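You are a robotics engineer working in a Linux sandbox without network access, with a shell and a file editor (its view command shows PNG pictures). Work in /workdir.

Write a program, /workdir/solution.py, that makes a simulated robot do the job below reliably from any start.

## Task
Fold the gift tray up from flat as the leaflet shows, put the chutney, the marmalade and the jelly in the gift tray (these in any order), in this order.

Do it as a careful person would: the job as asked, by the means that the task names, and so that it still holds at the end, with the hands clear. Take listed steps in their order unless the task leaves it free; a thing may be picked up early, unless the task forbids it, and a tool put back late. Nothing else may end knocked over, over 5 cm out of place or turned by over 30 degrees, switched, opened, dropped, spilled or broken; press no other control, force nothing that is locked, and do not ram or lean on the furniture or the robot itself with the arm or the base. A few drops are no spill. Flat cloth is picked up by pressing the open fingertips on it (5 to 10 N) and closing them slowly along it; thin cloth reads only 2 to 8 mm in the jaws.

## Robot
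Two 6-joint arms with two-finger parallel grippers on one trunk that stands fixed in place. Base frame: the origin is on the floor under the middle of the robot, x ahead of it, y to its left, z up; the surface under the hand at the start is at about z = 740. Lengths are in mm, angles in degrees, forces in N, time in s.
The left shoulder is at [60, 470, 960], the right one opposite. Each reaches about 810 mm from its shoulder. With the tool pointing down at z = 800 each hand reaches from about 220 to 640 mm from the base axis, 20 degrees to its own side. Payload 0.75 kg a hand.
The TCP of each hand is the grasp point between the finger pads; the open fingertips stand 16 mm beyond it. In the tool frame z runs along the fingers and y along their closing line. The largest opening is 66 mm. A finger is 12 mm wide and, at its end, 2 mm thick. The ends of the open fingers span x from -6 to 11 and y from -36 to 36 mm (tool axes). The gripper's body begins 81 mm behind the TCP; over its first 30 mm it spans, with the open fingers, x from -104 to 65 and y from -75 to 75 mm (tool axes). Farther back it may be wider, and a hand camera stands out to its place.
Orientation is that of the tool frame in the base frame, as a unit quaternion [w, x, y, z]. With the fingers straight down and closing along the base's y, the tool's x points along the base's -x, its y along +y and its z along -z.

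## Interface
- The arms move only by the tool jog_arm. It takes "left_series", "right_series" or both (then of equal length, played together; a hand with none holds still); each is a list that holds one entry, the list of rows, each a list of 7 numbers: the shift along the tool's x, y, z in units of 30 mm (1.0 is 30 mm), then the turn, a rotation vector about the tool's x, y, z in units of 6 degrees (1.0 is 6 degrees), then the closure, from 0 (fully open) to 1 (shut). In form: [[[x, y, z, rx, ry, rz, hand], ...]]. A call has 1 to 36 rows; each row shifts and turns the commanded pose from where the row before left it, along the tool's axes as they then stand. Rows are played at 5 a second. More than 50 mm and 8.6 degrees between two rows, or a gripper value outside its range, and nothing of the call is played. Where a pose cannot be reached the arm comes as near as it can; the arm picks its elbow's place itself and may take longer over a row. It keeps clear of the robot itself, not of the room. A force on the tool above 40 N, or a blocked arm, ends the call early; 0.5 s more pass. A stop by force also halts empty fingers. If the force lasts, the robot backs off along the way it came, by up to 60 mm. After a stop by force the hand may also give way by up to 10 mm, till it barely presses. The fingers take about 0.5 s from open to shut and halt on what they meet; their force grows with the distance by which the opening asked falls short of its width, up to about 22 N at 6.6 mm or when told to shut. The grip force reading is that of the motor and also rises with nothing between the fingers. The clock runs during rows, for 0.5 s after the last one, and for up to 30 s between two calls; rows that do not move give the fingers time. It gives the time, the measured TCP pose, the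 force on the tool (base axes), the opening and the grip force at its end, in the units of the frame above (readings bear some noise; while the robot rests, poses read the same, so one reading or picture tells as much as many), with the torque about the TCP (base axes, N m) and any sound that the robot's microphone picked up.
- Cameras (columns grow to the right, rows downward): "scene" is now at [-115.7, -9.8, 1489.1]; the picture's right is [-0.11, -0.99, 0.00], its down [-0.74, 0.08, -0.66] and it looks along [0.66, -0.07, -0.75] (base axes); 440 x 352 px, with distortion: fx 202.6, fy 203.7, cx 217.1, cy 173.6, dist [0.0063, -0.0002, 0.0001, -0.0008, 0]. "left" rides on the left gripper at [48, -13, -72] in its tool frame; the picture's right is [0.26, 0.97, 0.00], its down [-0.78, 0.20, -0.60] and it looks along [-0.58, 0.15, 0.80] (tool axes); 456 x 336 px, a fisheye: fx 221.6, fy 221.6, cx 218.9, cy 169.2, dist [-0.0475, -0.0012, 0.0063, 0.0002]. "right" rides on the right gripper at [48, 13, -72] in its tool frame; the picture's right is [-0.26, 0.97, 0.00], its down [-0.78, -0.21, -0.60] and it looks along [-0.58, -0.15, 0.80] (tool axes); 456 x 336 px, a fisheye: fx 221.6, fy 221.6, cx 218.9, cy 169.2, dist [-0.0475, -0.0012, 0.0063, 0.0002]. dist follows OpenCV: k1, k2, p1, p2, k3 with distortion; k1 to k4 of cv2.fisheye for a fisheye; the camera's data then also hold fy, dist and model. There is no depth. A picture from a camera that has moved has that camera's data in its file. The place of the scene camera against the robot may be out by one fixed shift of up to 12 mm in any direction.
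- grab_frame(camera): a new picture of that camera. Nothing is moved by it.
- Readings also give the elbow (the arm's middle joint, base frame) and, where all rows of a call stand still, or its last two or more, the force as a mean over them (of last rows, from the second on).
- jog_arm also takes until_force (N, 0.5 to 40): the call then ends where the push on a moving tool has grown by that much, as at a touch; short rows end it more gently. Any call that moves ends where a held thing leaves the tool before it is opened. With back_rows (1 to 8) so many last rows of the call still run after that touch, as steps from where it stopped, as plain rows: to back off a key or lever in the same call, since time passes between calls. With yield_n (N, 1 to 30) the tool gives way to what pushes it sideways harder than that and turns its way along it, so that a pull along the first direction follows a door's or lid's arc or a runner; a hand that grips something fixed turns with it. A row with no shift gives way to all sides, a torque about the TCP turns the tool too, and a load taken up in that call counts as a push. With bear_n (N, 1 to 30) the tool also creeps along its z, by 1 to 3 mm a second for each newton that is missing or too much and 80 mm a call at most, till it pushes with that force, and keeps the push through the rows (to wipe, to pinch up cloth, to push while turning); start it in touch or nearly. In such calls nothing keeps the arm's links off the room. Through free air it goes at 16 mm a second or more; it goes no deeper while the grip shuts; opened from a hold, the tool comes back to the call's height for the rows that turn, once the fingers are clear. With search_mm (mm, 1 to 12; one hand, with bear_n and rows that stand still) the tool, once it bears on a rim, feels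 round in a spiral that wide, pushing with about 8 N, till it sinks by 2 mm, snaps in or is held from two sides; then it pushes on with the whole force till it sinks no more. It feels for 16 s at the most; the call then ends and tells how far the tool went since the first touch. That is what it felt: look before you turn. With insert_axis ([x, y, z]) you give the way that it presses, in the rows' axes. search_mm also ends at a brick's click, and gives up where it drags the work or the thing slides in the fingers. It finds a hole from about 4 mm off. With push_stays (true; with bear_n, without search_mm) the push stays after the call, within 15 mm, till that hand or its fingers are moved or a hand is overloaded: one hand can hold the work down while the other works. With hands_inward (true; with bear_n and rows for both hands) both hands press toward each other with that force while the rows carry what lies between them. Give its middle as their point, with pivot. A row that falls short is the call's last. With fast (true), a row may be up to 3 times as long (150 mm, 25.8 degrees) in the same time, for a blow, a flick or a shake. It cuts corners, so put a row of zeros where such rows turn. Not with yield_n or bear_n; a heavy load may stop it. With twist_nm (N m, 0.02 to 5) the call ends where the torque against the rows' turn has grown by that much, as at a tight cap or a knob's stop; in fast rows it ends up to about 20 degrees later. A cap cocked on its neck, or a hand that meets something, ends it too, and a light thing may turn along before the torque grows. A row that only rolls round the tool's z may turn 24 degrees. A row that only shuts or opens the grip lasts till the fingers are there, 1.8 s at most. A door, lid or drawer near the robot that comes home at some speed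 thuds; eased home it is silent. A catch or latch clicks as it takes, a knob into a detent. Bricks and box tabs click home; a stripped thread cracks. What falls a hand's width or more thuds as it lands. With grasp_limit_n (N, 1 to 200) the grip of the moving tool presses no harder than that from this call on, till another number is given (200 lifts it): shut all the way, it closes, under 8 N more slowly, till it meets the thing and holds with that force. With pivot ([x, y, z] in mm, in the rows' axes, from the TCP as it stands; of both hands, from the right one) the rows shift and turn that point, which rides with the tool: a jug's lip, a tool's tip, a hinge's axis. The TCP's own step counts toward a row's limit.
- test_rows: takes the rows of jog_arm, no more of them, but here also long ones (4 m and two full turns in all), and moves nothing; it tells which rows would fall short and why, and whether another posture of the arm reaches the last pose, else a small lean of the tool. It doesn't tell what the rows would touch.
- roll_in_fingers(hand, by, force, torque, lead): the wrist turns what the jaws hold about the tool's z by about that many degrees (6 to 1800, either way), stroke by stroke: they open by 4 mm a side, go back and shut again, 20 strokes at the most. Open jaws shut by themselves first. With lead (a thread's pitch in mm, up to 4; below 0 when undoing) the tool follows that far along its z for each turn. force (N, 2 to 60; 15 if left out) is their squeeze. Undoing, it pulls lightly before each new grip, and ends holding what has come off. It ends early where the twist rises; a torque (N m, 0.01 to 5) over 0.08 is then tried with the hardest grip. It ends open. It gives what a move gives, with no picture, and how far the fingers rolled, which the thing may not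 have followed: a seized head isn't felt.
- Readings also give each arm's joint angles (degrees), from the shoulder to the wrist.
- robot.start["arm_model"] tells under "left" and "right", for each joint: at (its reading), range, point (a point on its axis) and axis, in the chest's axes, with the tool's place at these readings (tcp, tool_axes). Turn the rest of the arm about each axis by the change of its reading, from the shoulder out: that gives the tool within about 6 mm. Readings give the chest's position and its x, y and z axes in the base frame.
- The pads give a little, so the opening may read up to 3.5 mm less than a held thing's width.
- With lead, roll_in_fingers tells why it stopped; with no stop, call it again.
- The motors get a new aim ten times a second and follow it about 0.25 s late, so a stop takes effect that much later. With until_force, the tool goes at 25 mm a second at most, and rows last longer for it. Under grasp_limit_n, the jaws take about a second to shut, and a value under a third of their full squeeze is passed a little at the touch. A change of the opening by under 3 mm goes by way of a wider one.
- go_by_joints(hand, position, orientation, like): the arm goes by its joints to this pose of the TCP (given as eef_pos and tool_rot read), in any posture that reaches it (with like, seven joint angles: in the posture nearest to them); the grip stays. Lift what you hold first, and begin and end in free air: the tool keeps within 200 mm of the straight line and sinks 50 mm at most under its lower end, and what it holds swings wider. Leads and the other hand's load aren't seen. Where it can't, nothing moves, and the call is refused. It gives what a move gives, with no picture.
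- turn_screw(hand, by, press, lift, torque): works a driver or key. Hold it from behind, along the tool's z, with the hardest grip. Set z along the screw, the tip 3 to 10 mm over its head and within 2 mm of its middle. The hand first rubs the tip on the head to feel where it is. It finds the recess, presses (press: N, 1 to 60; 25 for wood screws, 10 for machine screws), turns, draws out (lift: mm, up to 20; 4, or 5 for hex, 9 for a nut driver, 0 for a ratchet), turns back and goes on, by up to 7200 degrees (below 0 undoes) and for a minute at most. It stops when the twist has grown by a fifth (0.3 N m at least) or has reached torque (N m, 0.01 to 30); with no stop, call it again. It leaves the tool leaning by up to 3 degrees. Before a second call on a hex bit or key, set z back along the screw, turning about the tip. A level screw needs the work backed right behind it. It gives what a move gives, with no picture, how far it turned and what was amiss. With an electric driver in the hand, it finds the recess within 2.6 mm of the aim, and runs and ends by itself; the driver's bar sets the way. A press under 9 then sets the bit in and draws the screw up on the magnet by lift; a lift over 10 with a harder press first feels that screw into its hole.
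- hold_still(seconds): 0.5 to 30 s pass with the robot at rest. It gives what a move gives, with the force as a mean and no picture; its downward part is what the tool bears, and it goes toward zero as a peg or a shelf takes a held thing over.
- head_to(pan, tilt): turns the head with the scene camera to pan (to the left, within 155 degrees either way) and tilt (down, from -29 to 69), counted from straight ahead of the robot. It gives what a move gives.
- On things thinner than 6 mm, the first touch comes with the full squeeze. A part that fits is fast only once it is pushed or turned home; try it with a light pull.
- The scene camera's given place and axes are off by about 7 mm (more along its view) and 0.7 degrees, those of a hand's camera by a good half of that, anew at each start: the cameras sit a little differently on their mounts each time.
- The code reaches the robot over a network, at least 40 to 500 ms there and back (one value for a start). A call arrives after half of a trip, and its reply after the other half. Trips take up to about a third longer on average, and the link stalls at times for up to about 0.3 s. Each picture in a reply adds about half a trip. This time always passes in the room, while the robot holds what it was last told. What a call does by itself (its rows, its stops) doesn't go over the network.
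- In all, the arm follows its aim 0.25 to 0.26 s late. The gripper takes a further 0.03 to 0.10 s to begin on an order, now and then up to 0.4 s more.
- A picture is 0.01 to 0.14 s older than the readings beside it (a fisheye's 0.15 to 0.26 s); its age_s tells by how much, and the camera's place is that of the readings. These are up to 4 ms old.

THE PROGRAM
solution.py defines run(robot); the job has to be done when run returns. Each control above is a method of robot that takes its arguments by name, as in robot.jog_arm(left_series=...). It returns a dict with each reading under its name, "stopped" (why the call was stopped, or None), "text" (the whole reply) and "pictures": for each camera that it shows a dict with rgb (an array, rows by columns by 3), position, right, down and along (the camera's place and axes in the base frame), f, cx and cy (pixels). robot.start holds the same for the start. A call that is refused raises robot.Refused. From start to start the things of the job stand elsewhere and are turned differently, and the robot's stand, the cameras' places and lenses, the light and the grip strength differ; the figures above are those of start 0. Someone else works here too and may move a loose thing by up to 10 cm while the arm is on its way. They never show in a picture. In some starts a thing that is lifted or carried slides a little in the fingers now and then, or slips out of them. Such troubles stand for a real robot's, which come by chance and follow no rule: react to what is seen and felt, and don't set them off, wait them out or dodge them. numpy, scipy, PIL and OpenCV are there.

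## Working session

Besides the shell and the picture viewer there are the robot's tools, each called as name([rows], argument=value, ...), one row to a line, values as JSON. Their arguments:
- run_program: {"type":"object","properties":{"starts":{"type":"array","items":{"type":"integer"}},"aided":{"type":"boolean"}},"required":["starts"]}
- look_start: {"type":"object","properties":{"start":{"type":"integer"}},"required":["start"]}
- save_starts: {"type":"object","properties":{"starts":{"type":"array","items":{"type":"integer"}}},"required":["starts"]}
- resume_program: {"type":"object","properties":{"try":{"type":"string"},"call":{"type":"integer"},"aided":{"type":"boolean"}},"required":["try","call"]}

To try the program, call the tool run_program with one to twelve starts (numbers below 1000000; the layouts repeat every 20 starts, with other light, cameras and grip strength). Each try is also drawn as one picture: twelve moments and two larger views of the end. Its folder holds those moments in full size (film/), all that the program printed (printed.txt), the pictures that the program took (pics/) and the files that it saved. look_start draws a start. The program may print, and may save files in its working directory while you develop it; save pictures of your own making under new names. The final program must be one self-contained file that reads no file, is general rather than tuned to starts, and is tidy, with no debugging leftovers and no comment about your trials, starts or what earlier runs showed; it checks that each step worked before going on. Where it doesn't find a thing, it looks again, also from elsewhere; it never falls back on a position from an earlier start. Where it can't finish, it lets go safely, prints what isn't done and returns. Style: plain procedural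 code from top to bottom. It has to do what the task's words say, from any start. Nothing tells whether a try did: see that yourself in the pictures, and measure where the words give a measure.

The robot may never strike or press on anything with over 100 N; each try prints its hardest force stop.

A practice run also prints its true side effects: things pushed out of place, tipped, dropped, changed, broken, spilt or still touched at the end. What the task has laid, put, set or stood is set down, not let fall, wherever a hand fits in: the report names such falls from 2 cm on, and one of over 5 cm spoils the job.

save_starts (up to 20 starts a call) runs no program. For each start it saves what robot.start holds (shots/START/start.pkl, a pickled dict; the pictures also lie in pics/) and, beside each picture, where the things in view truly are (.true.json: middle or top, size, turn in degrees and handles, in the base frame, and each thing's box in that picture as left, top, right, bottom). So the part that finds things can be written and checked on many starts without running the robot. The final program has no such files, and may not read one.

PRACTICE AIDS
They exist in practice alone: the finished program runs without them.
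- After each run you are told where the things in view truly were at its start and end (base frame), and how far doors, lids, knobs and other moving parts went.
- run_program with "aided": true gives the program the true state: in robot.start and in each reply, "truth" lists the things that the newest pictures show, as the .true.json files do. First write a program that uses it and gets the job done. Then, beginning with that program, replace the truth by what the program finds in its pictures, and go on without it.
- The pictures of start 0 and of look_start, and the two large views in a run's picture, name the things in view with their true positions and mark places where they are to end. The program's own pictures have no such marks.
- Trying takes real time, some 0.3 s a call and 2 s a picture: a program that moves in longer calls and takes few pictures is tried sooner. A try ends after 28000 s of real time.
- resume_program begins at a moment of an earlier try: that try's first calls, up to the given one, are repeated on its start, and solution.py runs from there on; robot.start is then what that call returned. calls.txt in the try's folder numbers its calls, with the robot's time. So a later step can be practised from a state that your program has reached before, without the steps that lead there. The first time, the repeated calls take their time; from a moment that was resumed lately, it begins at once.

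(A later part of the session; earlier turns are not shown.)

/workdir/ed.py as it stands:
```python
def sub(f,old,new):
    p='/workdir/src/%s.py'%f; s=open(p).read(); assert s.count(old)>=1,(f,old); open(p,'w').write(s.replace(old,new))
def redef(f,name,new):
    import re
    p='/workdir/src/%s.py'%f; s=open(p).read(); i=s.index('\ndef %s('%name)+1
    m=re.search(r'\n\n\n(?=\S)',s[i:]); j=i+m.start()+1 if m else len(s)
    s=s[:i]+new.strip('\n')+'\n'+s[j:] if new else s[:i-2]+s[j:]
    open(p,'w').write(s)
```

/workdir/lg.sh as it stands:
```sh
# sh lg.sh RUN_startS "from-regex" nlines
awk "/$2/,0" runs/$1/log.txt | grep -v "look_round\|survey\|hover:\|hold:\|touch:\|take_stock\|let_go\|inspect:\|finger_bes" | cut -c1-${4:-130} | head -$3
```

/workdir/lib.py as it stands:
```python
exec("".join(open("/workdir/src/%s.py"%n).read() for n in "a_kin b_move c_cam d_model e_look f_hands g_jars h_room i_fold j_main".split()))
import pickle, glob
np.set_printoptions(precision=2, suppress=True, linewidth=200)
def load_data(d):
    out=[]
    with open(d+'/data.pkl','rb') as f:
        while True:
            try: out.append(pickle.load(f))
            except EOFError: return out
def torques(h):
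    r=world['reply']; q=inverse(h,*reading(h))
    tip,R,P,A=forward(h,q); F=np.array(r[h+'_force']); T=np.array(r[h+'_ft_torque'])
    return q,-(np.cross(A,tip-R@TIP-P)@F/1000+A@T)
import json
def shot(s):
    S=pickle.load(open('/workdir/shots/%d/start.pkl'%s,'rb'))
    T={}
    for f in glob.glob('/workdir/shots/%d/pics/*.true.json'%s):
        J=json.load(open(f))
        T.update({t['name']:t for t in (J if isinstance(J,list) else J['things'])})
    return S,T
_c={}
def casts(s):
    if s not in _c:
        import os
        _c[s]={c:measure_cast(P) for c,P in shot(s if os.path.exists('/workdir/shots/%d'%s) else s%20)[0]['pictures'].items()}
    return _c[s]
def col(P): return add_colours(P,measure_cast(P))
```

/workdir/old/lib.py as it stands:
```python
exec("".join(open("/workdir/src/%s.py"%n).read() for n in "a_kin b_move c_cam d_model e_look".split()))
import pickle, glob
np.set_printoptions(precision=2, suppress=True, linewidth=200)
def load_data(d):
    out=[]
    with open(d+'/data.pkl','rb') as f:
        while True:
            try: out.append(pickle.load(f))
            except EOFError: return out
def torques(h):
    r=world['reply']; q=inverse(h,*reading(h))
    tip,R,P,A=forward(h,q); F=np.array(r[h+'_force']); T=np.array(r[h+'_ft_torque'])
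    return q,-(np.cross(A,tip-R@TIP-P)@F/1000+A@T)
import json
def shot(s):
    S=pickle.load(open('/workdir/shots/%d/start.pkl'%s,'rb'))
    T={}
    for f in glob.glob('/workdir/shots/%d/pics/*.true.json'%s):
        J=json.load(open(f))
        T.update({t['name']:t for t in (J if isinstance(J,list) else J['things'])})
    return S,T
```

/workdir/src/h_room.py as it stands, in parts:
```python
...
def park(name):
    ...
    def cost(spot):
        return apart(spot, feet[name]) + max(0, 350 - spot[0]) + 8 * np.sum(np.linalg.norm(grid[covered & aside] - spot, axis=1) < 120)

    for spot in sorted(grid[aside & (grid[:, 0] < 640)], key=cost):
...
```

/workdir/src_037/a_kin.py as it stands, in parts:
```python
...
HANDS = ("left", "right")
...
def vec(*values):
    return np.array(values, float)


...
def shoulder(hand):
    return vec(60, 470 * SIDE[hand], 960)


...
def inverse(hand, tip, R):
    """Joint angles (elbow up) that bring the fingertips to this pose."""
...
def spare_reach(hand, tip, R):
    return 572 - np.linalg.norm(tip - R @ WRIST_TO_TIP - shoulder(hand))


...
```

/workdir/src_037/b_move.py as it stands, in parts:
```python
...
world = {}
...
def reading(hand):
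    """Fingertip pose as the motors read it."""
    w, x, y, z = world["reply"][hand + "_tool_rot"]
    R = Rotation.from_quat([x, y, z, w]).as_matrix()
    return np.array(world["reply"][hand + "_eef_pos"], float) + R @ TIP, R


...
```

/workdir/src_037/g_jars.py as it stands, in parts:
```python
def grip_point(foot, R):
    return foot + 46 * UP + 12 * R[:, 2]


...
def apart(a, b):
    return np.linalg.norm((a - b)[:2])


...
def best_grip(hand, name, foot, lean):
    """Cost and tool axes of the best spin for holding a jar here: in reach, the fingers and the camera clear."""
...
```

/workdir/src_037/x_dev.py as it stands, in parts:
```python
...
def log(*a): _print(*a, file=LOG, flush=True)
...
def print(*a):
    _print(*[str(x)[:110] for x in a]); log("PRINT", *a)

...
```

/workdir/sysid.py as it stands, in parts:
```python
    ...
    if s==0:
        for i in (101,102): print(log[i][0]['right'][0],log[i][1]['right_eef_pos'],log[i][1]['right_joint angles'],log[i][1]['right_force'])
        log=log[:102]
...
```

```bash
cd /workdir && python3 - <<'E'
from ed import *
sub('h_room','''        return apart(spot, feet[name]) + max(0, 350 - spot[0]) + 8 * np.sum(np.linalg.norm(grid[covered & aside] - spot, axis=1) < 120)
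''','''        clutter = np.sum(np.linalg.norm(grid[covered & aside] - spot, axis=1) < 120)
        stretch = min(apart(spot, shoulder(hand)) for hand in HANDS) - 550
        return apart(spot, feet[name]) + max(0, 350 - spot[0]) + 8 * clutter + 5 * max(0, stretch)
''')
E
python3 t17.py | grep -E "^(2|14|16) "; python3 - <<'E'
from lib import *
world.update(jars={},angles=np.zeros(12))
for lean in (30,35,40,45):
  for foot in (vec(570,15,740),vec(550,320,740),vec(390,5,740)):
    c,R=best_grip('left','m',foot,lean); print(lean,foot[:2],round(c),inverse('left',grip_point(foot,R),R).round(),spare_reach('left',grip_point(foot,R),R).round())
E
```

```text
2 [406 103] -19: c[321 324]>[340 390]l0 j[348 -236]>[355 -330]r0 m[570 15]>[565 360]l40 slide (4s) PACK ml15 jr0 cl0
14 [491 -179] 10: m[345 -353]>[295 -353]r0 j[288 -150]>[355 337]l35 c[434 73]>[490 307]l10 slide (5s) PACK cl15 mr0 jl0
16 [479 -100] 0: j[519 -344]>[610 -345]r10 slide (0s) PACK mr30 jr15 cl5Traceback (most recent call last):
  File "<stdin>", line 5, in <module>
  File "<string>", line 833, in best_grip
ValueError: min() iterable argument is empty
```

```bash
cd /workdir && for s in 1 4 8 14; do echo "#### $s"; awk '/== loosen the (left|right) end/{p=1} /== roll/{p=0} p' runs/037_start$s/log.txt | grep -v "look_round\|survey\|hover:\|take_stock\|let_go\|inspect:" | cut -c1-125; done
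```

```text
#### 1
== loosen the left end call 169 t=501
  look 42 l 153 0.96 err[ 4 10  1] dz-0.8 tw [ 1.4 -5.4] 
#174 loosen_end:5 l[-60 79 7] e[-1 1 0] w2 | 
#175 loosen_end:11 l[-60 99 48] e[0 0 4] w2 | N=92 Lo=42 Lr=3 @[391 50 5] 
#176 loosen_end:12 l[-66 74 65] e[-3 0 0] w30 | N=88 Lo=18 Lr=1 @[408 -3 5] 
  look 43 l 154 0.93 err[6 8 1] dz-2.1 tw [ 2.  -5.2] Lo=16(18)
== loosen the right end call 219 t=642
  look 52 r 174 0.96 err[ 7 -3 -2] dz4.1 tw [ 1.  -0.2] 
#224 loosen_end:5 r[-42 -61 32] e[18 17 25] w0 | 
#225 loosen_end:11 r[-46 -83 72] e[14 15 28] w0 | 
#226 loosen_end:12 r[-49 -59 95] e[14 15 30] w30 | @[404 -7 5] 
  look 53 r 241 0.98 err[ 8 -2 -2] dz3.0 tw [0.9 0.1] Ro=0(0)
PRINT loosen the right end: not done yet
  look 55 r 254 0.99 err[ 9 -2 -2] dz2.5 tw [1.1 0.2] Ro=-0(0)
  look 56 r 186 0.89 err[ 7 -4 -2] dz3.1 tw [1.1 0.2] 
#241 loosen_end:5 r[-60 -80 6] e[0 -2 -1] w2 | 
#242 loosen_end:11 r[-60 -98 45] e[0 1 0] w2 | Ro=38 Rr=6 Ri=4 @[410 -51 7] 
#243 loosen_end:12 r[-62 -72 67] e[1 2 2] w30 | Ro=16 Rr=1 Ri=1 @[406 -3 5] 
  look 57 r 260 0.99 err[11 -2 -2] dz2.2 tw [1.1 0. ] Ro=15(16)
#### 4
== loosen the left end call 218 t=548
  look 50 l 195 0.95 err[6 0 0] dz1.8 tw [-2.5  1.3] 
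#223 loosen_end:5 l[-58 78 6] e[1 0 -1] w2 | N=91 
#224 loosen_end:11 l[-60 97 45] e[0 -2 0] w2 | N=87 Lo=35 Lr=8 Li=6 @[422 49 -5] 
#225 loosen_end:12 l[-62 74 64] e[1 0 -1] w30 | Lo=14 Lr=1 Li=1 @[412 2 -3] 
  look 51 l 181 0.95 err[5 0 0] dz1.6 tw [-2.7  1.7] Lo=13(14)
== loosen the right end call 260 t=663
  look 60 r 209 0.95 err[ 2  3 -1] dz1.2 tw [0.2 0.5] 
#265 loosen_end:5 r[-44 -61 37] e[15 17 30] w0 | N=90 @[422 2 -6] 
#266 loosen_end:11 r[-47 -84 74] e[13 15 30] w0 | @[418 1 -6] 
#267 loosen_end:12 r[-50 -60 96] e[13 14 31] w30 | @[404 5 -4] 
  look 61 r 234 0.96 err[ 2  2 -1] dz0.7 tw [0.4 0.7] Ro=-0(0)
PRINT loosen the right end: not done yet
  look 63 r 258 0.98 err[2 2 0] dz0.6 tw [0.3 0.9] Ro=-1(0)
  look 64 r 210 0.90 err[ 2  2 -1] dz0.3 tw [0.4 0.7] 
#282 loosen_end:5 r[-59 -78 5] e[1 0 -2] w2 | 
#283 loosen_end:11 r[-59 -98 47] e[1 1 3] w2 | Ro=36 Rr=8 Ri=6 @[406 -39 -3] 
#284 loosen_end:12 r[-62 -72 66] e[1 2 1] w30 | Ro=15 Rr=1 Ri=1 @[407 5 -4] 
  look 65 r 252 0.96 err[ 2  4 -1] dz0.8 tw [0.4 0.6] Ro=13(15)
#### 8
== loosen the left end call 169 t=460
  look 41 l 140 0.93 err[ 3 -4  1] dz0.8 tw [ 3.5 -1.7] 
#174 loosen_end:5 l[-59 80 6] e[1 2 -1] w2 | N=90 @[394 11 4] 
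#175 loosen_end:11 l[-57 101 45] e[3 2 1] w2 | Lo=48 Lr=3 @[376 46 2] 
#176 loosen_end:12 l[-62 74 64] e[1 0 -1] w30 | N=88 Lo=20 Lr=1 @[396 8 4] 
  look 42 l 143 0.92 err[ 6 -4  2] dz-0.5 tw [ 3.5 -1.4] Lo=18(20)
== loosen the right end call 211 t=578
  look 51 r 88 0.96 err[10 -6 -3] dz2.0 tw [ 1.3 -2.5] 
#216 loosen_end:5 r[-41 -62 35] e[18 16 28] w0 | 
#217 loosen_end:11 r[-43 -84 73] e[16 15 28] w0 | 
#218 loosen_end:12 r[-48 -62 96] e[15 12 31] w30 | 
  look 52 r 162 0.95 err[11 -4 -3] dz1.2 tw [ 1.2 -2.3] Ro=-1(0)
PRINT loosen the right end: not done yet
  look 54 r 147 0.99 err[12 -6 -3] dz0.4 tw [ 1.3 -2.3] Ro=-1(0)
  look 55 r 176 0.91 err[10 -8 -3] dz0.2 tw [ 1.5 -2. ] 
#233 loosen_end:5 r[-59 -79 7] e[0 -1 0] w2 | 
#234 loosen_end:11 r[-58 -98 48] e[2 1 4] w2 | N=90 Ro=35 Rr=7 Ri=5 @[404 -45 3] 
#235 loosen_end:12 r[-62 -73 65] e[1 1 0] w30 | Ro=14 Rr=1 Ri=1 @[399 9 3] 
  look 56 r 229 0.98 err[12 -4 -3] dz0.6 tw [ 1.2 -2.2] Ro=13(14)
#### 14
== loosen the left end call 249 t=614
  look 56 l 187 0.94 err[-9 -1 -5] dz1.9 tw [-1.1 -0. ] 
#254 loosen_end:5 l[-57 78 7] e[3 0 0] w2 | 
#255 loosen_end:11 l[-61 98 45] e[-1 -1 1] w2 | N=92 Lo=38 Lr=6 Li=4 @[374 48 8] 
#256 loosen_end:12 l[-64 74 65] e[-1 0 0] w30 | N=88 Lo=16 Lr=1 Li=1 @[379 0 8] 
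  look 57 l 192 0.95 err[-15   2  -5] dz1.2 tw [-1.1  0.2] Lo=15(16)
== loosen the right end call 307 t=769
  look 70 r 219 0.78 err[ 3  0 -2] dz1.5 tw [-2.3 -0.3] 
#312 loosen_end:5 r[-57 -79 6] e[3 -1 -1] w2 | @[398 0 5] 
#313 loosen_end:11 r[-55 -99 45] e[4 0 1] w2 | Ro=48 Rr=2 @[387 -38 8] 
#314 loosen_end:12 r[-59 -73 67] e[4 1 2] w30 | Ro=21 @[399 2 4] 
  look 71 r 244 0.96 err[ 3  1 -2] dz0.9 tw [-2.8  0. ] Ro=21(21)
```

```bash
cd /workdir && grep -E "^#(217|218|219|22[0-4]) " runs/037_start1/log.txt | cut -c1-330; grep -E "^#(26[1-4]) " runs/037_start4/log.txt | cut -c1-330;  grep -E "^#(21[2-5]) " runs/037_start8/log.txt | cut -c1-330
```

```text
#217 seat_end:7 l[0 117 58] e[0 2 -2] w64 | F=84 Lr=88 Li=91 
#218 inspect:2 l[0 193 83] e[0 3 -2] w64 r[-152 -417 221] e[-5 4 1] w66 | 
#220 look_round:1 l[-70 441 220] e[-1 2 0] w64 r[-161 -412 221] e[-5 4 1] w66 | 
#222 hover:3 r[-26 -119 114] e[9 11 24] w66 | 
#224 loosen_end:5 r[-42 -61 32] e[18 17 25] w0 | 
#261 look_round:1 l[-135 420 222] e[1 -2 2] w64 r[-101 -437 220] e[-7 0 0] w66 | 
#263 hover:3 r[-27 -122 112] e[8 8 22] w66 | 
#212 look_round:1 l[-63 435 220] e[-2 1 0] w64 r[-144 -420 221] e[-4 3 1] w66 | 
#214 hover:3 r[-22 -118 115] e[13 12 25] w66 | 
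```

```bash
cd /workdir && python3 - <<'E'
from lib import *
for s,ns in ((1,(218,220,222,224,225,239)),(8,(212,214))):
  D=load_data('runs/037_start%d'%s); N=[int(l.split()[0][1:]) for l in open('runs/037_start%d/log.txt'%s) if l[0]=='#']
  for n in ns:
    r,a=D[N.index(n)]; world['reply']=r; a=a['right']
    print(n,r['clock'],'cmd',inverse('right',*a['command']).round(1),'read',inverse('right',*reading('right')).round(1),'goal',a['q'].round(1),'bias',a['bias'],r['right_force'])
    if n==222: print(r['text'][-500:])
E
```

```text
218 642.7 cmd [  9.5 -19.2 125.7  -0.7  72.8   9.6] read [  7.7 -21.8 128.8   3.2  69.7   8. ] goal [  9.7 -18.  125.9  -0.5  72.6   9.9] bias [0. 0. 0. 0. 0. 0.] [1.4, 0.3, -0.9]
220 649.6 cmd [  9.5 -19.2 125.7  -0.7  72.8   9.6] read [  7.7 -21.8 128.9   3.2  69.8   8. ] goal [  9.7 -18.  125.9  -0.5  72.6   9.9] bias [0. 0. 0. 0. 0. 0.] [1.0, 0.6, 0.3]
222 655.9 cmd [ 46.2  32.4  84.8   0.1  62.9 -50.2] read [ 45.8  30.2  84.3   0.9  61.8 -49.1] goal [ 45.9  32.7  84.9  -0.1  63.2 -49.9] bias [0. 0. 0. 0. 0. 0.] [-2.9, -2.7, 1.8]
9, 866.2]
right_tool_rot: [-0.033, 0.734, -0.679, -0.006]
right_force: [-2.9, -2.7, 1.8]
right_mean force: [-2.36, -2.92, 1.29]
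right_ft_torque: [-0.13, 0.01, -0.07]
right_width: 65.8
right_finger_force: 0.0
right_joint angles: [45.8, 30.1, 0.0, 84.3, 0.8, 61.9, -49.0]
right_elbow: [201.1, -325.0, 1190.0]
right joints allow a turn about the tool's z of: [220.0, -120.0]
chest position: [0.1, -0.1, 960.1]
chest axes: [[1.0, 0.0, 0.0], [0.0, 1.0, 0.0], [0.0, 0.0, 1.0]]
head pan, tilt: [-10.2, 41.2]
224 661.3 cmd [ 54.9  48.3  73.3  -7.1  66.9 -32.9] read [ 54.8  46.9  71.   -7.3  66.4 -31.6] goal [ 55.1  48.7  73.3  -6.9  67.1 -33.2] bias [0. 0. 0. 0. 0. 0.] [0.6, 2.3, 1.4]
225 665.0 cmd [  36.7   28.7  114.1   72.    33.1 -116.2] read [  37.5   27.1  113.5   77.3   32.  -119.8] goal [  37.    29.5  114.    71.6   32.8 -115.9] bias [0. 0. 0. 0. 0. 0.] [1.9, 1.7, 0.8]
239 698.7 cmd [ 46.5  30.4  87.9  -1.2  61.7 -45.4] read [ 46.3  30.6  88.4  -1.   61.5 -45.8] goal [ 46.3  30.7  88.   -1.   61.9 -45.8] bias [0. 0. 0. 0. 0. 0.] [1.3, 0.6, 2.6]
212 584.7 cmd [  9.5 -17.7 123.8  -0.8  75.5   9.6] read [  7.3 -20.1 126.9   3.1  72.2   7.4] goal [  9.8 -16.4 123.9  -0.6  75.4  10. ] bias [0. 0. 0. 0. 0. 0.] [2.1, 0.4, 0.2]
214 590.6 cmd [ 47.1  32.3  84.4   1.7  65.4 -49.5] read [ 46.4  30.2  83.5   2.5  63.9 -49.1] goal [ 46.8  32.6  84.4   1.4  65.6 -49.1] bias [0. 0. 0. 0. 0. 0.] [0.5, -0.7, 1.3]
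```

```bash
cd /workdir && cat > jl.py <<'E'
from lib import *
import sys
d,h,a0,a1='runs/'+sys.argv[1],sys.argv[2],int(sys.argv[3]),int(sys.argv[4])
D=load_data(d); L=[l for l in open(d+'/log.txt') if l[0]=='#']
for l,(r,a) in zip(L,D):
    n=int(l.split()[0][1:])
    if a0<=n<=a1 and ' %s['%h[0] in l:
        world['reply']=r; a=a[h]; c=inverse(h,*a['command'])
        print(n,l.split()[1],c.round().astype(int),'d',(inverse(h,*reading(h))-c).round(1),l.split('|')[1].strip()[:150])
E
python3 jl.py 037_start1 right 176 218; python3 jl.py 037_start8 right 176 212
```

```text
177 inspect:2 [ 10 -20 126  -1  73  11] d [ 0.5  0.7  0.1 -0.1 -0.   0. ] 
179 look_round:1 [ 10 -20 126  -1  73  11] d [ 0.5  0.7  0.1 -0.1 -0.   0.1] 
181 hover:3 [46 42 75 26 45 30] d [-0.3  0.9 -0.4 -0.5  0.4  0.6] 
183 hold:4 [45 47 78 32 38 22] d [ 0.2  0.8  0.3 -0.8  0.3  1. ] 
184 touch:2 [45 49 79 33 37 21] d [ 0.1 -0.  -0.8 -0.5  0.5  0.8] 
185 touch:9 [45 50 80 32 38 21] d [ 0.  -1.  -2.2  0.7 -0.7  0.6] 
207 inspect:2 [  9 -19 126  -1  73  10] d [-1.6 -2.4  2.8  4.  -3.1 -1.4] 
209 look_round:1 [  9 -19 126  -1  73  10] d [-1.6 -2.5  2.9  3.9 -3.1 -1.4] 
218 inspect:2 [  9 -19 126  -1  73  10] d [-1.8 -2.5  3.1  3.9 -3.  -1.5] 
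177 inspect:2 [ 10 -18 124  -1  75  10] d [ 0.2  0.6  0.4  0.1 -0.1 -0.3] 
179 look_round:1 [ 10 -18 124  -1  75  10] d [ 0.1  0.6  0.4  0.1 -0.1 -0.2] 
181 hover:3 [46 41 76 28 47 30] d [-0.4  0.7  0.  -0.3  0.   0.2] 
183 hold:4 [46 47 77 32 41 25] d [-0.3  1.   0.2  0.   0.6 -0.1] 
184 touch:2 [46 50 77 33 40 23] d [-0.3 -0.1 -0.7  0.2  0.3  0.1] 
185 touch:9 [46 51 79 32 41 24] d [-0.3 -1.  -2.1  1.3 -0.9 -0.2] 
199 inspect:2 [ 10 -18 124  -1  76  10] d [-2.2 -2.2  2.8  4.1 -3.4 -2.2] 
201 look_round:1 [ 10 -18 124  -1  76  10] d [-2.2 -2.2  2.9  4.1 -3.4 -2.4] 
210 inspect:2 [ 10 -18 124  -1  76  10] d [-2.2 -2.4  3.1  4.  -3.4 -2.2] 
212 look_round:1 [ 10 -18 124  -1  76  10] d [-2.2 -2.4  3.1  4.  -3.4 -2.2] 
```

```bash
cd /workdir && sh lg.sh 037_start1 "== roll the left" 30 190; python3 - <<'E'
from lib import *
d='runs/037_start1'; D=load_data(d); L=[l for l in open(d+'/log.txt') if l[0]=='#']
for l,(r,a) in zip(L,D):
    n=int(l.split()[0][1:])
    if 185<=n<=207:
        world['reply']=r; print(n,(inverse('right',*reading('right'))-inverse('right',*a['right']['command'])).round(1),r['right_force'])
E
```

```text
== roll the left end in call 178 t=532
  look 45 r 67 1.00 err[ 0 -1 -2] dz4.5 tw [ 0.6 -0.4] 
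  touch r 0.4
  look 46 l 145 0.94 err[4 8 1] dz-1.9 tw [ 2.1 -5. ] 
#188 roll_end:17 l[-3 240 14] e[-3 1 0] w20 | 
  touch l 1.1
#191 roll_end:27 l[-3 147 83] e[-3 38 71] w66 | Lo=87 Lr=14 Li=10 
#192 roll_end:27 l[-3 110 11] e[-3 1 -1] w28 | F=83 fl=90 Lo=89 Lr=80 Li=75 
#193 roll_end:31 l[-3 118 22] e[-3 0 -4] w14 | nl=90 Lr=68 Li=105 !! ['stopped in row 7 (left hand): the held thing left the tool; the commanded pose is now the measured one']
#194 roll_end:31 l[-3 119 24] e[-3 2 -2] w10 | Li=108 
#195 roll_end:32 l[-2 119 24] e[-2 1 -2] w9 | Li=110 
#196 roll_end:33 l[0 120 11] e[0 2 -1] w9 | Lr=72 Li=108 
#197 roll_end:35 l[1 108 13] e[1 -2 1] w28 | 
#198 roll_end:31 l[2 117 29] e[2 -1 3] w10 | 
#199 roll_end:32 l[1 118 29] e[1 0 3] w9 | 
#200 roll_end:33 l[3 118 15] e[3 0 3] w9 | Lr=74 Li=106 
#201 roll_end:35 l[1 108 14] e[1 -2 2] w28 | 
#202 roll_end:31 l[0 116 29] e[0 -2 3] w10 | @[408 -6 4] 
#203 roll_end:32 l[0 117 28] e[0 -1 2] w8 | 
#204 roll_end:33 l[1 116 25] e[1 -1 13] w9 | Lo=90 Lr=79 Li=101 !! ['heard: click, click']
#205 roll_end:35 l[0 107 14] e[0 -3 2] w28 | Lr=78 
#206 roll_end:38 l[1 114 59] e[1 -1 -1] w28 | 
  look 47 l 130 0.82 err[3 7 2] dz-0.4 tw [ 1.7 -4.9] Lo=90(90) Lr=90(78) Li=90(101)
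== seat the left end call 208 t=616
  look 49 l 149 0.89 err[ 2 11  1] dz1.3 tw [ 1.6 -5.2] Lr=90(78)
#213 seat_end:5 l[0 114 57] e[0 -1 1] w64 | 
#214 settle:10 l[0 117 54] e[0 2 -2] w64 | 
#215 settle:10 l[1 112 59] e[1 -3 3] w64 | 
#216 settle:10 l[-1 116 54] e[-1 1 -2] w64 | 
#217 seat_end:7 l[0 117 58] e[0 2 -2] w64 | F=84 Lr=88 Li=91 
185 [ 0.  -1.  -2.2  0.7 -0.7  0.6] [8.6, 10.2, 15.3]
186 [-0.  -1.1 -2.   1.  -0.8  0.4] [7.1, 8.6, 16.4]
188 [-0.  -1.1 -1.9  1.  -0.8  0.3] [6.0, 7.1, 15.4]
189 [-0.1 -1.1 -2.   1.1 -0.7  0.3] [6.1, 7.7, 15.6]
190 [-0.1 -1.1 -1.9  1.1 -0.7  0.3] [4.5, 6.5, 15.4]
191 [-0.1 -1.1 -1.9  1.  -0.6  0.4] [3.3, 5.1, 17.2]
192 [-0.1 -1.2 -1.8  1.1 -0.6  0.4] [3.2, 4.3, 17.4]
193 [-0.1 -1.2 -1.8  1.3 -0.5  0.3] [2.4, 3.3, 0.6]
194 [-0.  -1.3 -1.6  1.7 -1.   0.1] [1.4, 3.2, 0.6]
195 [-0.1 -1.3 -1.6  1.7 -1.1  0. ] [2.5, 2.0, -0.5]
196 [-0.  -1.3 -1.6  1.5 -1.   0.2] [1.5, 1.9, 0.0]
197 [-0.  -1.3 -1.6  1.5 -1.1  0.1] [1.9, 2.0, 0.2]
198 [-0.  -1.3 -1.7  1.3 -0.9  0.2] [1.1, 0.3, 0.4]
199 [-0.  -1.3 -1.6  1.3 -1.   0.2] [0.2, 2.0, 0.4]
200 [-0.1 -1.3 -1.6  1.3 -1.   0.2] [0.5, 1.1, 0.5]
201 [-0.  -1.3 -1.7  1.4 -0.8  0.2] [1.0, 0.9, -0.7]
202 [-0.  -1.3 -1.6  1.6 -0.9  0. ] [0.4, 0.6, -0.1]
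203 [-0.  -1.3 -1.6  1.3 -0.9  0.3] [1.7, 1.3, 0.2]
204 [-0.  -1.3 -1.6  1.4 -0.9  0.3] [-0.4, 0.8, 0.1]
205 [-0.  -1.3 -1.7  1.3 -0.8  0.2] [0.2, 0.5, 0.2]
206 [-0.  -1.3 -1.6  1.3 -0.8  0.2] [0.5, 1.2, -0.7]
207 [-1.6 -2.4  2.8  4.  -3.1 -1.4] [4.4, 1.6, 0.3]
```

```bash
cd /workdir && for s in 1 4 8 14; do echo "#### $s"; awk '/== roll/{p=1} /== (loosen|put)/{p=0} p' runs/037_start$s/log.txt | grep -E "==|roll_end:3[13]|seat_end:7|PRINT" | cut -c1-110; done
```

```text
#### 1
== roll the left end in call 178 t=532
#193 roll_end:31 l[-3 118 22] e[-3 0 -4] w14 | nl=90 Lr=68 Li=105 !! ['stopped in row 7 (left hand): the held 
#194 roll_end:31 l[-3 119 24] e[-3 2 -2] w10 | Li=108 
#196 roll_end:33 l[0 120 11] e[0 2 -1] w9 | Lr=72 Li=108 
#198 roll_end:31 l[2 117 29] e[2 -1 3] w10 | 
#200 roll_end:33 l[3 118 15] e[3 0 3] w9 | Lr=74 Li=106 
#202 roll_end:31 l[0 116 29] e[0 -2 3] w10 | @[408 -6 4] 
#204 roll_end:33 l[1 116 25] e[1 -1 13] w9 | Lo=90 Lr=79 Li=101 !! ['heard: click, click']
== seat the left end call 208 t=616
#217 seat_end:7 l[0 117 58] e[0 2 -2] w64 | F=84 Lr=88 Li=91 
== roll the right end in call 245 t=716
#260 roll_end:31 r[-2 -116 26] e[-2 1 0] w10 | Rr=75 Ri=104 !! ['stopped in row 7 (right hand): the held thing
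#261 roll_end:31 r[-2 -117 27] e[-2 1 1] w10 | 
#263 roll_end:33 r[0 -118 11] e[0 0 -1] w9 | Rr=82 Ri=98 !! ['heard: click, click']
== seat the right end call 267 t=785
#276 seat_end:7 r[0 -114 60] e[0 1 0] w66 | Rr=89 Ri=90 
#### 4
== roll the left end in call 227 t=577
#242 roll_end:31 l[-1 117 20] e[-1 -1 -6] w13 | F=83 Lr=70 Li=108 !! ['stopped in row 7 (left hand): the held 
#243 roll_end:31 l[-1 117 24] e[-1 -1 -2] w9 | 
#245 roll_end:33 l[2 118 12] e[2 1 0] w9 | Lr=81 Li=100 !! ['heard: click, click']
== seat the left end call 249 t=639
#258 seat_end:7 l[0 112 60] e[0 -3 0] w64 | Lr=88 Li=91 
== roll the right end in call 286 t=730
#301 roll_end:31 r[-1 -117 25] e[-1 1 -1] w10 | fr=90 Rr=70 Ri=108 @[404 7 -5] 
#303 roll_end:33 r[0 -117 12] e[0 1 0] w9 | Rr=81 Ri=100 !! ['heard: click, click']
== seat the right end call 307 t=790
#316 seat_end:7 r[1 -114 62] e[1 1 2] w66 | Rr=90 Ri=89 
#### 8
== roll the left end in call 178 t=490
#193 roll_end:31 l[-2 119 19] e[-2 2 -7] w13 | Lr=76 Li=103 !! ['stopped in row 7 (left hand): the held thing 
#194 roll_end:31 l[1 119 26] e[1 1 0] w10 | Lr=79 Li=100 
#196 roll_end:33 l[2 118 18] e[2 0 6] w9 | Lr=83 Li=97 !! ['heard: click, click']
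== seat the left end call 200 t=554
#209 seat_end:7 l[0 114 60] e[0 -1 0] w64 | Lr=91 Li=88 
== roll the right end in call 237 t=649
#252 roll_end:31 r[-4 -116 25] e[-4 2 -1] w10 | Rr=70 Ri=108 
#254 roll_end:33 r[-3 -116 20] e[-3 1 8] w9 | Rr=80 Ri=100 !! ['heard: click, click']
== seat the right end call 258 t=713
#267 seat_end:7 r[1 -114 63] e[1 1 3] w66 | Rr=90 Ri=90 
#### 14
== roll the left end in call 258 t=643
#292 roll_end:31 l[-4 114 24] e[-4 -3 -2] w10 | F=83 Lr=70 Li=109 
#294 roll_end:33 l[-2 115 16] e[-2 -3 4] w9 | Lr=80 Li=101 !! ['heard: click, click']
== seat the left end call 298 t=746
#305 seat_end:7 l[0 115 59] e[0 0 -1] w66 | Lr=89 Li=90 
== roll the right end in call 316 t=800
#331 roll_end:31 r[4 -116 27] e[4 2 1] w10 | Rr=70 Ri=109 !! ['stopped in row 7 (right hand): the held thing l
#332 roll_end:31 r[3 -116 33] e[3 2 7] w10 | 
#334 roll_end:33 r[4 -117 21] e[4 1 9] w9 | Rr=81 Ri=100 !! ['heard: click, click']
== seat the right end call 338 t=864
#347 seat_end:7 r[0 -115 62] e[0 0 2] w66 | Rr=90 Ri=89 
```

```bash
cd /workdir && grep -n "PRINT" runs/037_start14/log.txt runs/037_start4/log.txt| cut -c1-170; sh lg.sh 037_start14 "== roll the left" 9 150; echo; sh lg.sh 037_start14 "== raise the far" 26 200; echo;  sh lg.sh 037_start14 "== put the chutney" 32 120
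```

```text
runs/037_start14/log.txt:159:PRINT raise the far wall: stopped in row 11 (right hand): the force on the tool passed its limit at 40 N (the readings are from after the sto
runs/037_start14/log.txt:406:PRINT put the chutney in: the chutney found no place to stand
runs/037_start14/log.txt:473:PRINT The tray is folded and holds the three jars.
runs/037_start4/log.txt:80:PRINT loosen the far wall: not done yet
runs/037_start4/log.txt:299:PRINT loosen the right end: not done yet
runs/037_start4/log.txt:413:PRINT The tray is folded and holds the three jars.
== roll the left end in call 258 t=643
  look 59 l 131 0.98 err[-4  2 -5] dz1.8 tw [-0.5  0.2] 
  touch l 1.5
  look 60 r 73 0.94 err[ 2 -2 -2] dz-1.3 tw [-2.5  0.6] 
  touch r 1.7
#271 slide_tray:16 l[8 66 3] e[-7 -2 0] w0 r[10 -59 3] e[2 -3 0] w0 | @[389 3 7] 
#272 slide_tray:16 l[14 66 3] e[-9 -3 0] w0 r[13 -58 3] e[8 -5 0] w0 | @[394 4 6] 
#273 slide_tray:16 l[14 66 3] e[-10 -5 0] w0 r[11 -59 3] e[11 -8 0] w0 | 
#274 slide_tray:16 l[14 67 3] e[-11 -6 0] w0 r[10 -59 3] e[14 -10 0] w0 | 

== raise the far wall call 130 t=280
  look 29 r 131 0.94 err[ 3 -1 -2] dz-2.4 tw [-2.5  0.9] 
  touch r 2.1
  look 30 l 126 0.95 err[-4  7 -5] dz4.0 tw [0.3 0.6] 
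  look 31 l 109 0.96 err[-5  9 -5] dz3.5 tw [0.5 0.7] 
  touch l 7.0
#144 raise_wall:15 l[63 52 12] e[-3 -2 1] w66 | F=26 
#145 raise_wall:16 l[35 53 37] e[41 -1 18] w66 r[10 -26 7] e[2 1 4] w0 | F=53 Lo=0 @[382 -7 10] !! ['stopped in row 11 (right hand): the force on the tool passed its limit at 40 N (the readings are fr
PRINT raise the far wall: stopped in row 11 (right hand): the force on the tool passed its limit at 40 N (the readings are from after the stop); the commanded pose is now the measured one
  look 33 l 127 0.93 err[-8  0 -5] dz0.9 tw [-0.7  0.6] 
  touch l 0.7
  look 34 r 121 0.96 err[ 1 -6 -1] dz-0.5 tw [-3.4  1.2] 
  touch r 2.2
#163 slide_tray:16 l[24 126 3] e[-8 -2 0] w0 r[5 -87 3] e[3 -6 0] w0 | @[392 2 7] 
#164 slide_tray:16 l[32 128 3] e[-8 -3 0] w0 r[6 -84 3] e[7 -7 0] w0 | @[395 5 6] 
#165 slide_tray:16 l[35 131 3] e[-4 0 0] w0 r[-3 -79 4] e[2 -4 1] w0 | @[392 8 3] 
#166 slide_tray:16 l[36 131 3] e[-1 3 0] w0 r[-3 -78 3] e[-4 1 0] w0 | 
#167 slide_tray:25 l[35 133 3] e[-1 1 0] w0 r[-3 -78 3] e[0 0 0] w0 | 
  look 35 l 199 0.93 err[-16   4  -5] dz2.3 tw [-0.9  0.2] 
  look 37 l 201 0.93 err[-16   4  -5] dz2.5 tw [-0.8  0.1] N=16(14) F=30(34)
  look 38 r 127 0.95 err[ 2 -3 -2] dz-2.4 tw [-2.4  0.8] 
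  touch r 2.2
  look 39 l 125 0.95 err[-5  7 -4] dz4.7 tw [0.3 0.8] 
  look 40 l 85 0.96 err[-5  9 -4] dz4.0 tw [0.6 0.9] 
  touch l 7.6
#186 raise_wall:15 l[60 53 18] e[-3 -1 -1] w66 | 

== put the chutney in call 349 t=888
#352 pick_up:1 l[154 275 114] e[7 -7 24] w66 | 
  jar 80 l chutney moved 4.3 err [2. 4.] dz5.2
#354 pick_up:7 l[158 276 101] e[8 -8 25] w66 | 
#355 settle:10 l[160 276 99] e[10 -8 23] w66 | 
#356 settle:10 l[156 278 95] e[6 -6 19] w66 | 
#357 settle:10 l[157 276 96] e[7 -8 20] w66 | 
  jar 81 l chutney moved 0.0 err [2. 4.] dz4.6
#359 pick_up:12 l[160 275 55] e[9 -10 21] w66 | 
#360 pick_up:13 l[159 273 54] e[9 -11 20] w40 | chu[536 286 772 4] 
#361 carry:13 l[9 -10 131] e[7 -8 29] w40 | chu[400 3 849 6] 
  look 82 l 64 0.97 err[ 5  7 -5] dz1.6 tw [-0.8  0.3] 
#363 set_down:4 l[13 -10 87] e[11 -8 28] w40 | chu[405 9 808 7] 
#364 set_down:6 l[9 -12 123] e[8 -4 24] w40 | chu[401 7 844 7] 
#365 carry:13 l[143 278 79] e[8 -7 18] w40 | chu[534 289 800 4] 
#366 set_down:4 l[143 278 74] e[8 -7 18] w40 | chu[535 289 795 4] 
#367 set_down:6 l[142 278 76] e[7 -8 16] w40 | chu[534 289 798 4] 
PRINT put the chutney in: the chutney found no place to stand
#376 pick_up:1 l[126 293 82] e[-4 1 -8] w66 | 
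  jar 84 l chutney moved 6.3 err [0. 1.] dz5.4
#378 pick_up:7 l[131 288 71] e[-1 2 -5] w66 | 
#379 settle:10 l[129 287 72] e[-3 1 -5] w66 | 
#380 settle:10 l[132 285 77] e[0 -1 1] w66 | 
  jar 85 l chutney moved 0.8 err [1. 1.] dz5.6
#382 pick_up:12 l[132 286 34] e[-1 0 0] w66 | 
#383 pick_up:13 l[132 286 32] e[-1 0 -2] w42 | 
#384 carry:13 l[-2 -4 102] e[-4 -2 0] w42 | chu[396 4 841 1] 
  look 86 l 57 0.98 err[ 3  5 -5] dz1.9 tw [-0.9  0.3] 
#386 set_down:4 l[-1 -2 59] e[-3 0 0] w42 | chu[396 3 802 0] 
#387 set_down:11 l[-1 -3 51] e[-3 0 -1] w42 | chu[396 3 793 0] 
#388 set_down:11 l[-1 -3 42] e[-3 0 -2] w42 | chu[396 3 785 0] 
#389 set_down:11 l[-1 -3 34] e[-3 0 -1] w42 | chu[396 3 777 0] 
```

```bash
cd /workdir && python3 - <<'E'
from lib import *
for d in sorted(glob.glob('runs/03[67]_*')):
    try: D=load_data(d)
    except: continue
    L=[l for l in open(d+'/log.txt') if l[0]=='#']; out=[]
    for l,(r,a) in zip(L,D):
        if 'raise_wall:15' in l or 'raise_wall:16' in l:
            out.append('%s%s'%('| ' if ':15' in l else '>',np.round(r['right_force']).astype(int))+(' '+l.split('|')[1].split('!!')[0].strip()[:24] if ':16' in l else ''))
    print(d[5:],re.sub(' +',' ',' '.join(out)))
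E
for s in 1 4 8 14; do grep "  survey" runs/037_start$s/log.txt | sed 's/.*err\[ *\([-0-9]*\) *\([-0-9]*\) *\([-0-9]*\)\].*/\3/' | tr '\n' ' '; echo; done
```

```text
036_start11 
036_start7 
037_start1 | [ 5 6 20] >[ 3 4 22] F=153 fr=-50 fl=-50 Lo=0 >[ 2 2 24] F=160 fr=-77 fl=-77 | [ 5 6 19] >[ 3 2 18] N=158 nr=-68 nl=-68 >[ 4 3 18] N=161 nr=-78 nl=-78
037_start14 | [ 2 5 18] >[-1 1 4] F=53 Lo=0 @[382 -7 10] | [ 4 6 18] >[ 1 3 21] F=149 fr=-34 fl=-34 @[38 | [ 5 5 17] >[ 5 3 19] N=161 nr=-77 nl=-77 @[38 >[ 4 2 20] nr=-79 nl=-79
037_start16 
037_start2 
037_start4 | [ 4 4 20] >[ 2 5 24] F=146 fr=-27 fl=-27 >[ 4 5 24] F=148 fr=-33 fl=-33 | [ 3 3 18] >[ 4 3 20] N=154 nr=-50 nl=-50 >[ 2 2 19] N=161 nr=-78 nl=-78
037_start8 | [ 4 3 20] >[ 1 4 22] F=152 fr=-46 fl=-46 Ro=0 >[ 0 3 21] F=160 fr=-77 fl=-77 | [ 6 5 18] >[ 3 1 23] N=160 nr=-73 nl=-73 Lo=0 >[ 2 0 21] nr=-77 nl=-77
0 1 1 2 2 2 1 2 2 -3 1 2 2 -2 -2 -3 -3 -3 
0 1 1 0 1 1 0 0 0 -1 0 1 0 -1 -1 0 0 -1 -1 2 
1 2 2 2 2 2 2 2 -3 2 2 2 -3 -3 -3 -3 -4 -4 0 
0 -5 -5 -5 -5 0 -5 -5 -5 -5 -2 -5 -5 -5 -5 -2 -2 -2 -5 -5 -1 -5 
```

```bash
cd /workdir && for s in 1 4 8 14; do grep -E "^  touch|^==" runs/037_start$s/log.txt | sed 's/ call.*//; s/  touch //; s/== \(....\)[a-z]* the \(.\)[a-z]* \?\(.\)\?.*/| \1\2\3/' | tr '\n' ' '; echo; done; grep -h "raise_wall:15" runs/037_start*/log.txt; python3 sv.py 3 1 37:14:30,31,33; ls runs/037_start14/film | head -20; grep -E "^ *(143|144|145|146)\b" runs/037_start14/calls.txt | cut -c1-200
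```

```text
| loosfw l 4.7 r 1.8 l 2.2 r 3.1 r 4.0 l 0.6 | loosnw l 2.0 r 2.0 r 2.5 l 5.7 | raisfw r 0.3 l 9.5 | raisnw r 1.6 l -1.9 | foldle r 1.8 | foldre l 2.8 | loosle | rollle r 0.4 l 1.1 | seatle | loosre | rollre l 5.0 r 1.4 | seatre == put the jelly in == put the marmalade in == put the chutney in 
| loosfw l 4.3 r 1.8 r -1.4 l 1.2 r -1.3 l 1.1 | loosnw l 1.5 r -0.4 r 2.4 l -0.9 | raisfw r -0.8 l -3.0 | raisnw r 0.4 l 3.3 | foldle r 1.8 | foldre l 1.2 | loosle | rollle r 0.5 l 1.1 | seatle | loosre | rollre l 2.1 r 0.0 | seatre == put the jelly in == put the marmalade in == put the chutney in 
| loosfw l 5.2 r 2.8 r 1.2 l 4.5 | loosnw r 2.4 l 7.7 | raisfw r -0.1 l 9.7 | raisnw r 1.8 l 3.0 | foldle r 1.9 | foldre l 1.9 r 1.4 l 3.4 | loosle | rollle r 1.6 l 1.9 | seatle | loosre | rollre l 7.3 r -0.5 | seatre == put the marmalade in == put the jelly in == put the chutney in 
| loosfw l 2.7 r 3.4 l 2.8 r 2.7 r 2.2 l 2.9 | loosnw r 5.3 l 4.8 | raisfw r 2.1 l 7.0 l 0.7 r 2.2 r 2.2 l 7.6 | raisnw r 2.3 l 2.8 | foldle r 5.4 | foldre l 1.6 | loosle | rollle l 1.5 r 1.7 r 5.6 l 1.6 | seatle | loosre | rollre l 2.6 r 2.1 | seatre == put the chutney in == put the marmalade in == put the jelly in 
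#105 raise_wall:15 l[65 58 15] e[-1 1 1] w66 | F=29 
#125 raise_wall:15 l[-77 39 10] e[-4 0 1] w66 | 
#144 raise_wall:15 l[63 52 12] e[-3 -2 1] w66 | F=26 
#186 raise_wall:15 l[60 53 18] e[-3 -1 -1] w66 | 
#205 raise_wall:15 l[-73 45 10] e[-4 2 -1] w66 | 
#154 raise_wall:15 l[64 56 9] e[-2 -2 -1] w66 | F=24 
#174 raise_wall:15 l[-76 40 9] e[-4 -1 0] w66 | N=11 
#89 raise_wall:15 l[68 59 9] e[1 1 0] w66 | 
#109 raise_wall:15 l[-77 38 9] e[-5 -1 0] w66 | N=11 
00_0s.png
01_45s.png
02_98s.png
03_171s.png
04_264s.png
05_369s.png
06_484s.png
07_614s.png
08_692s.png
09_808s.png
10_937s.png
11_1036s.png
143 311.4 s jog_arm
144 313.3 s jog_arm
145 316.2 s jog_arm
146 317.1 s go_by_joints
```

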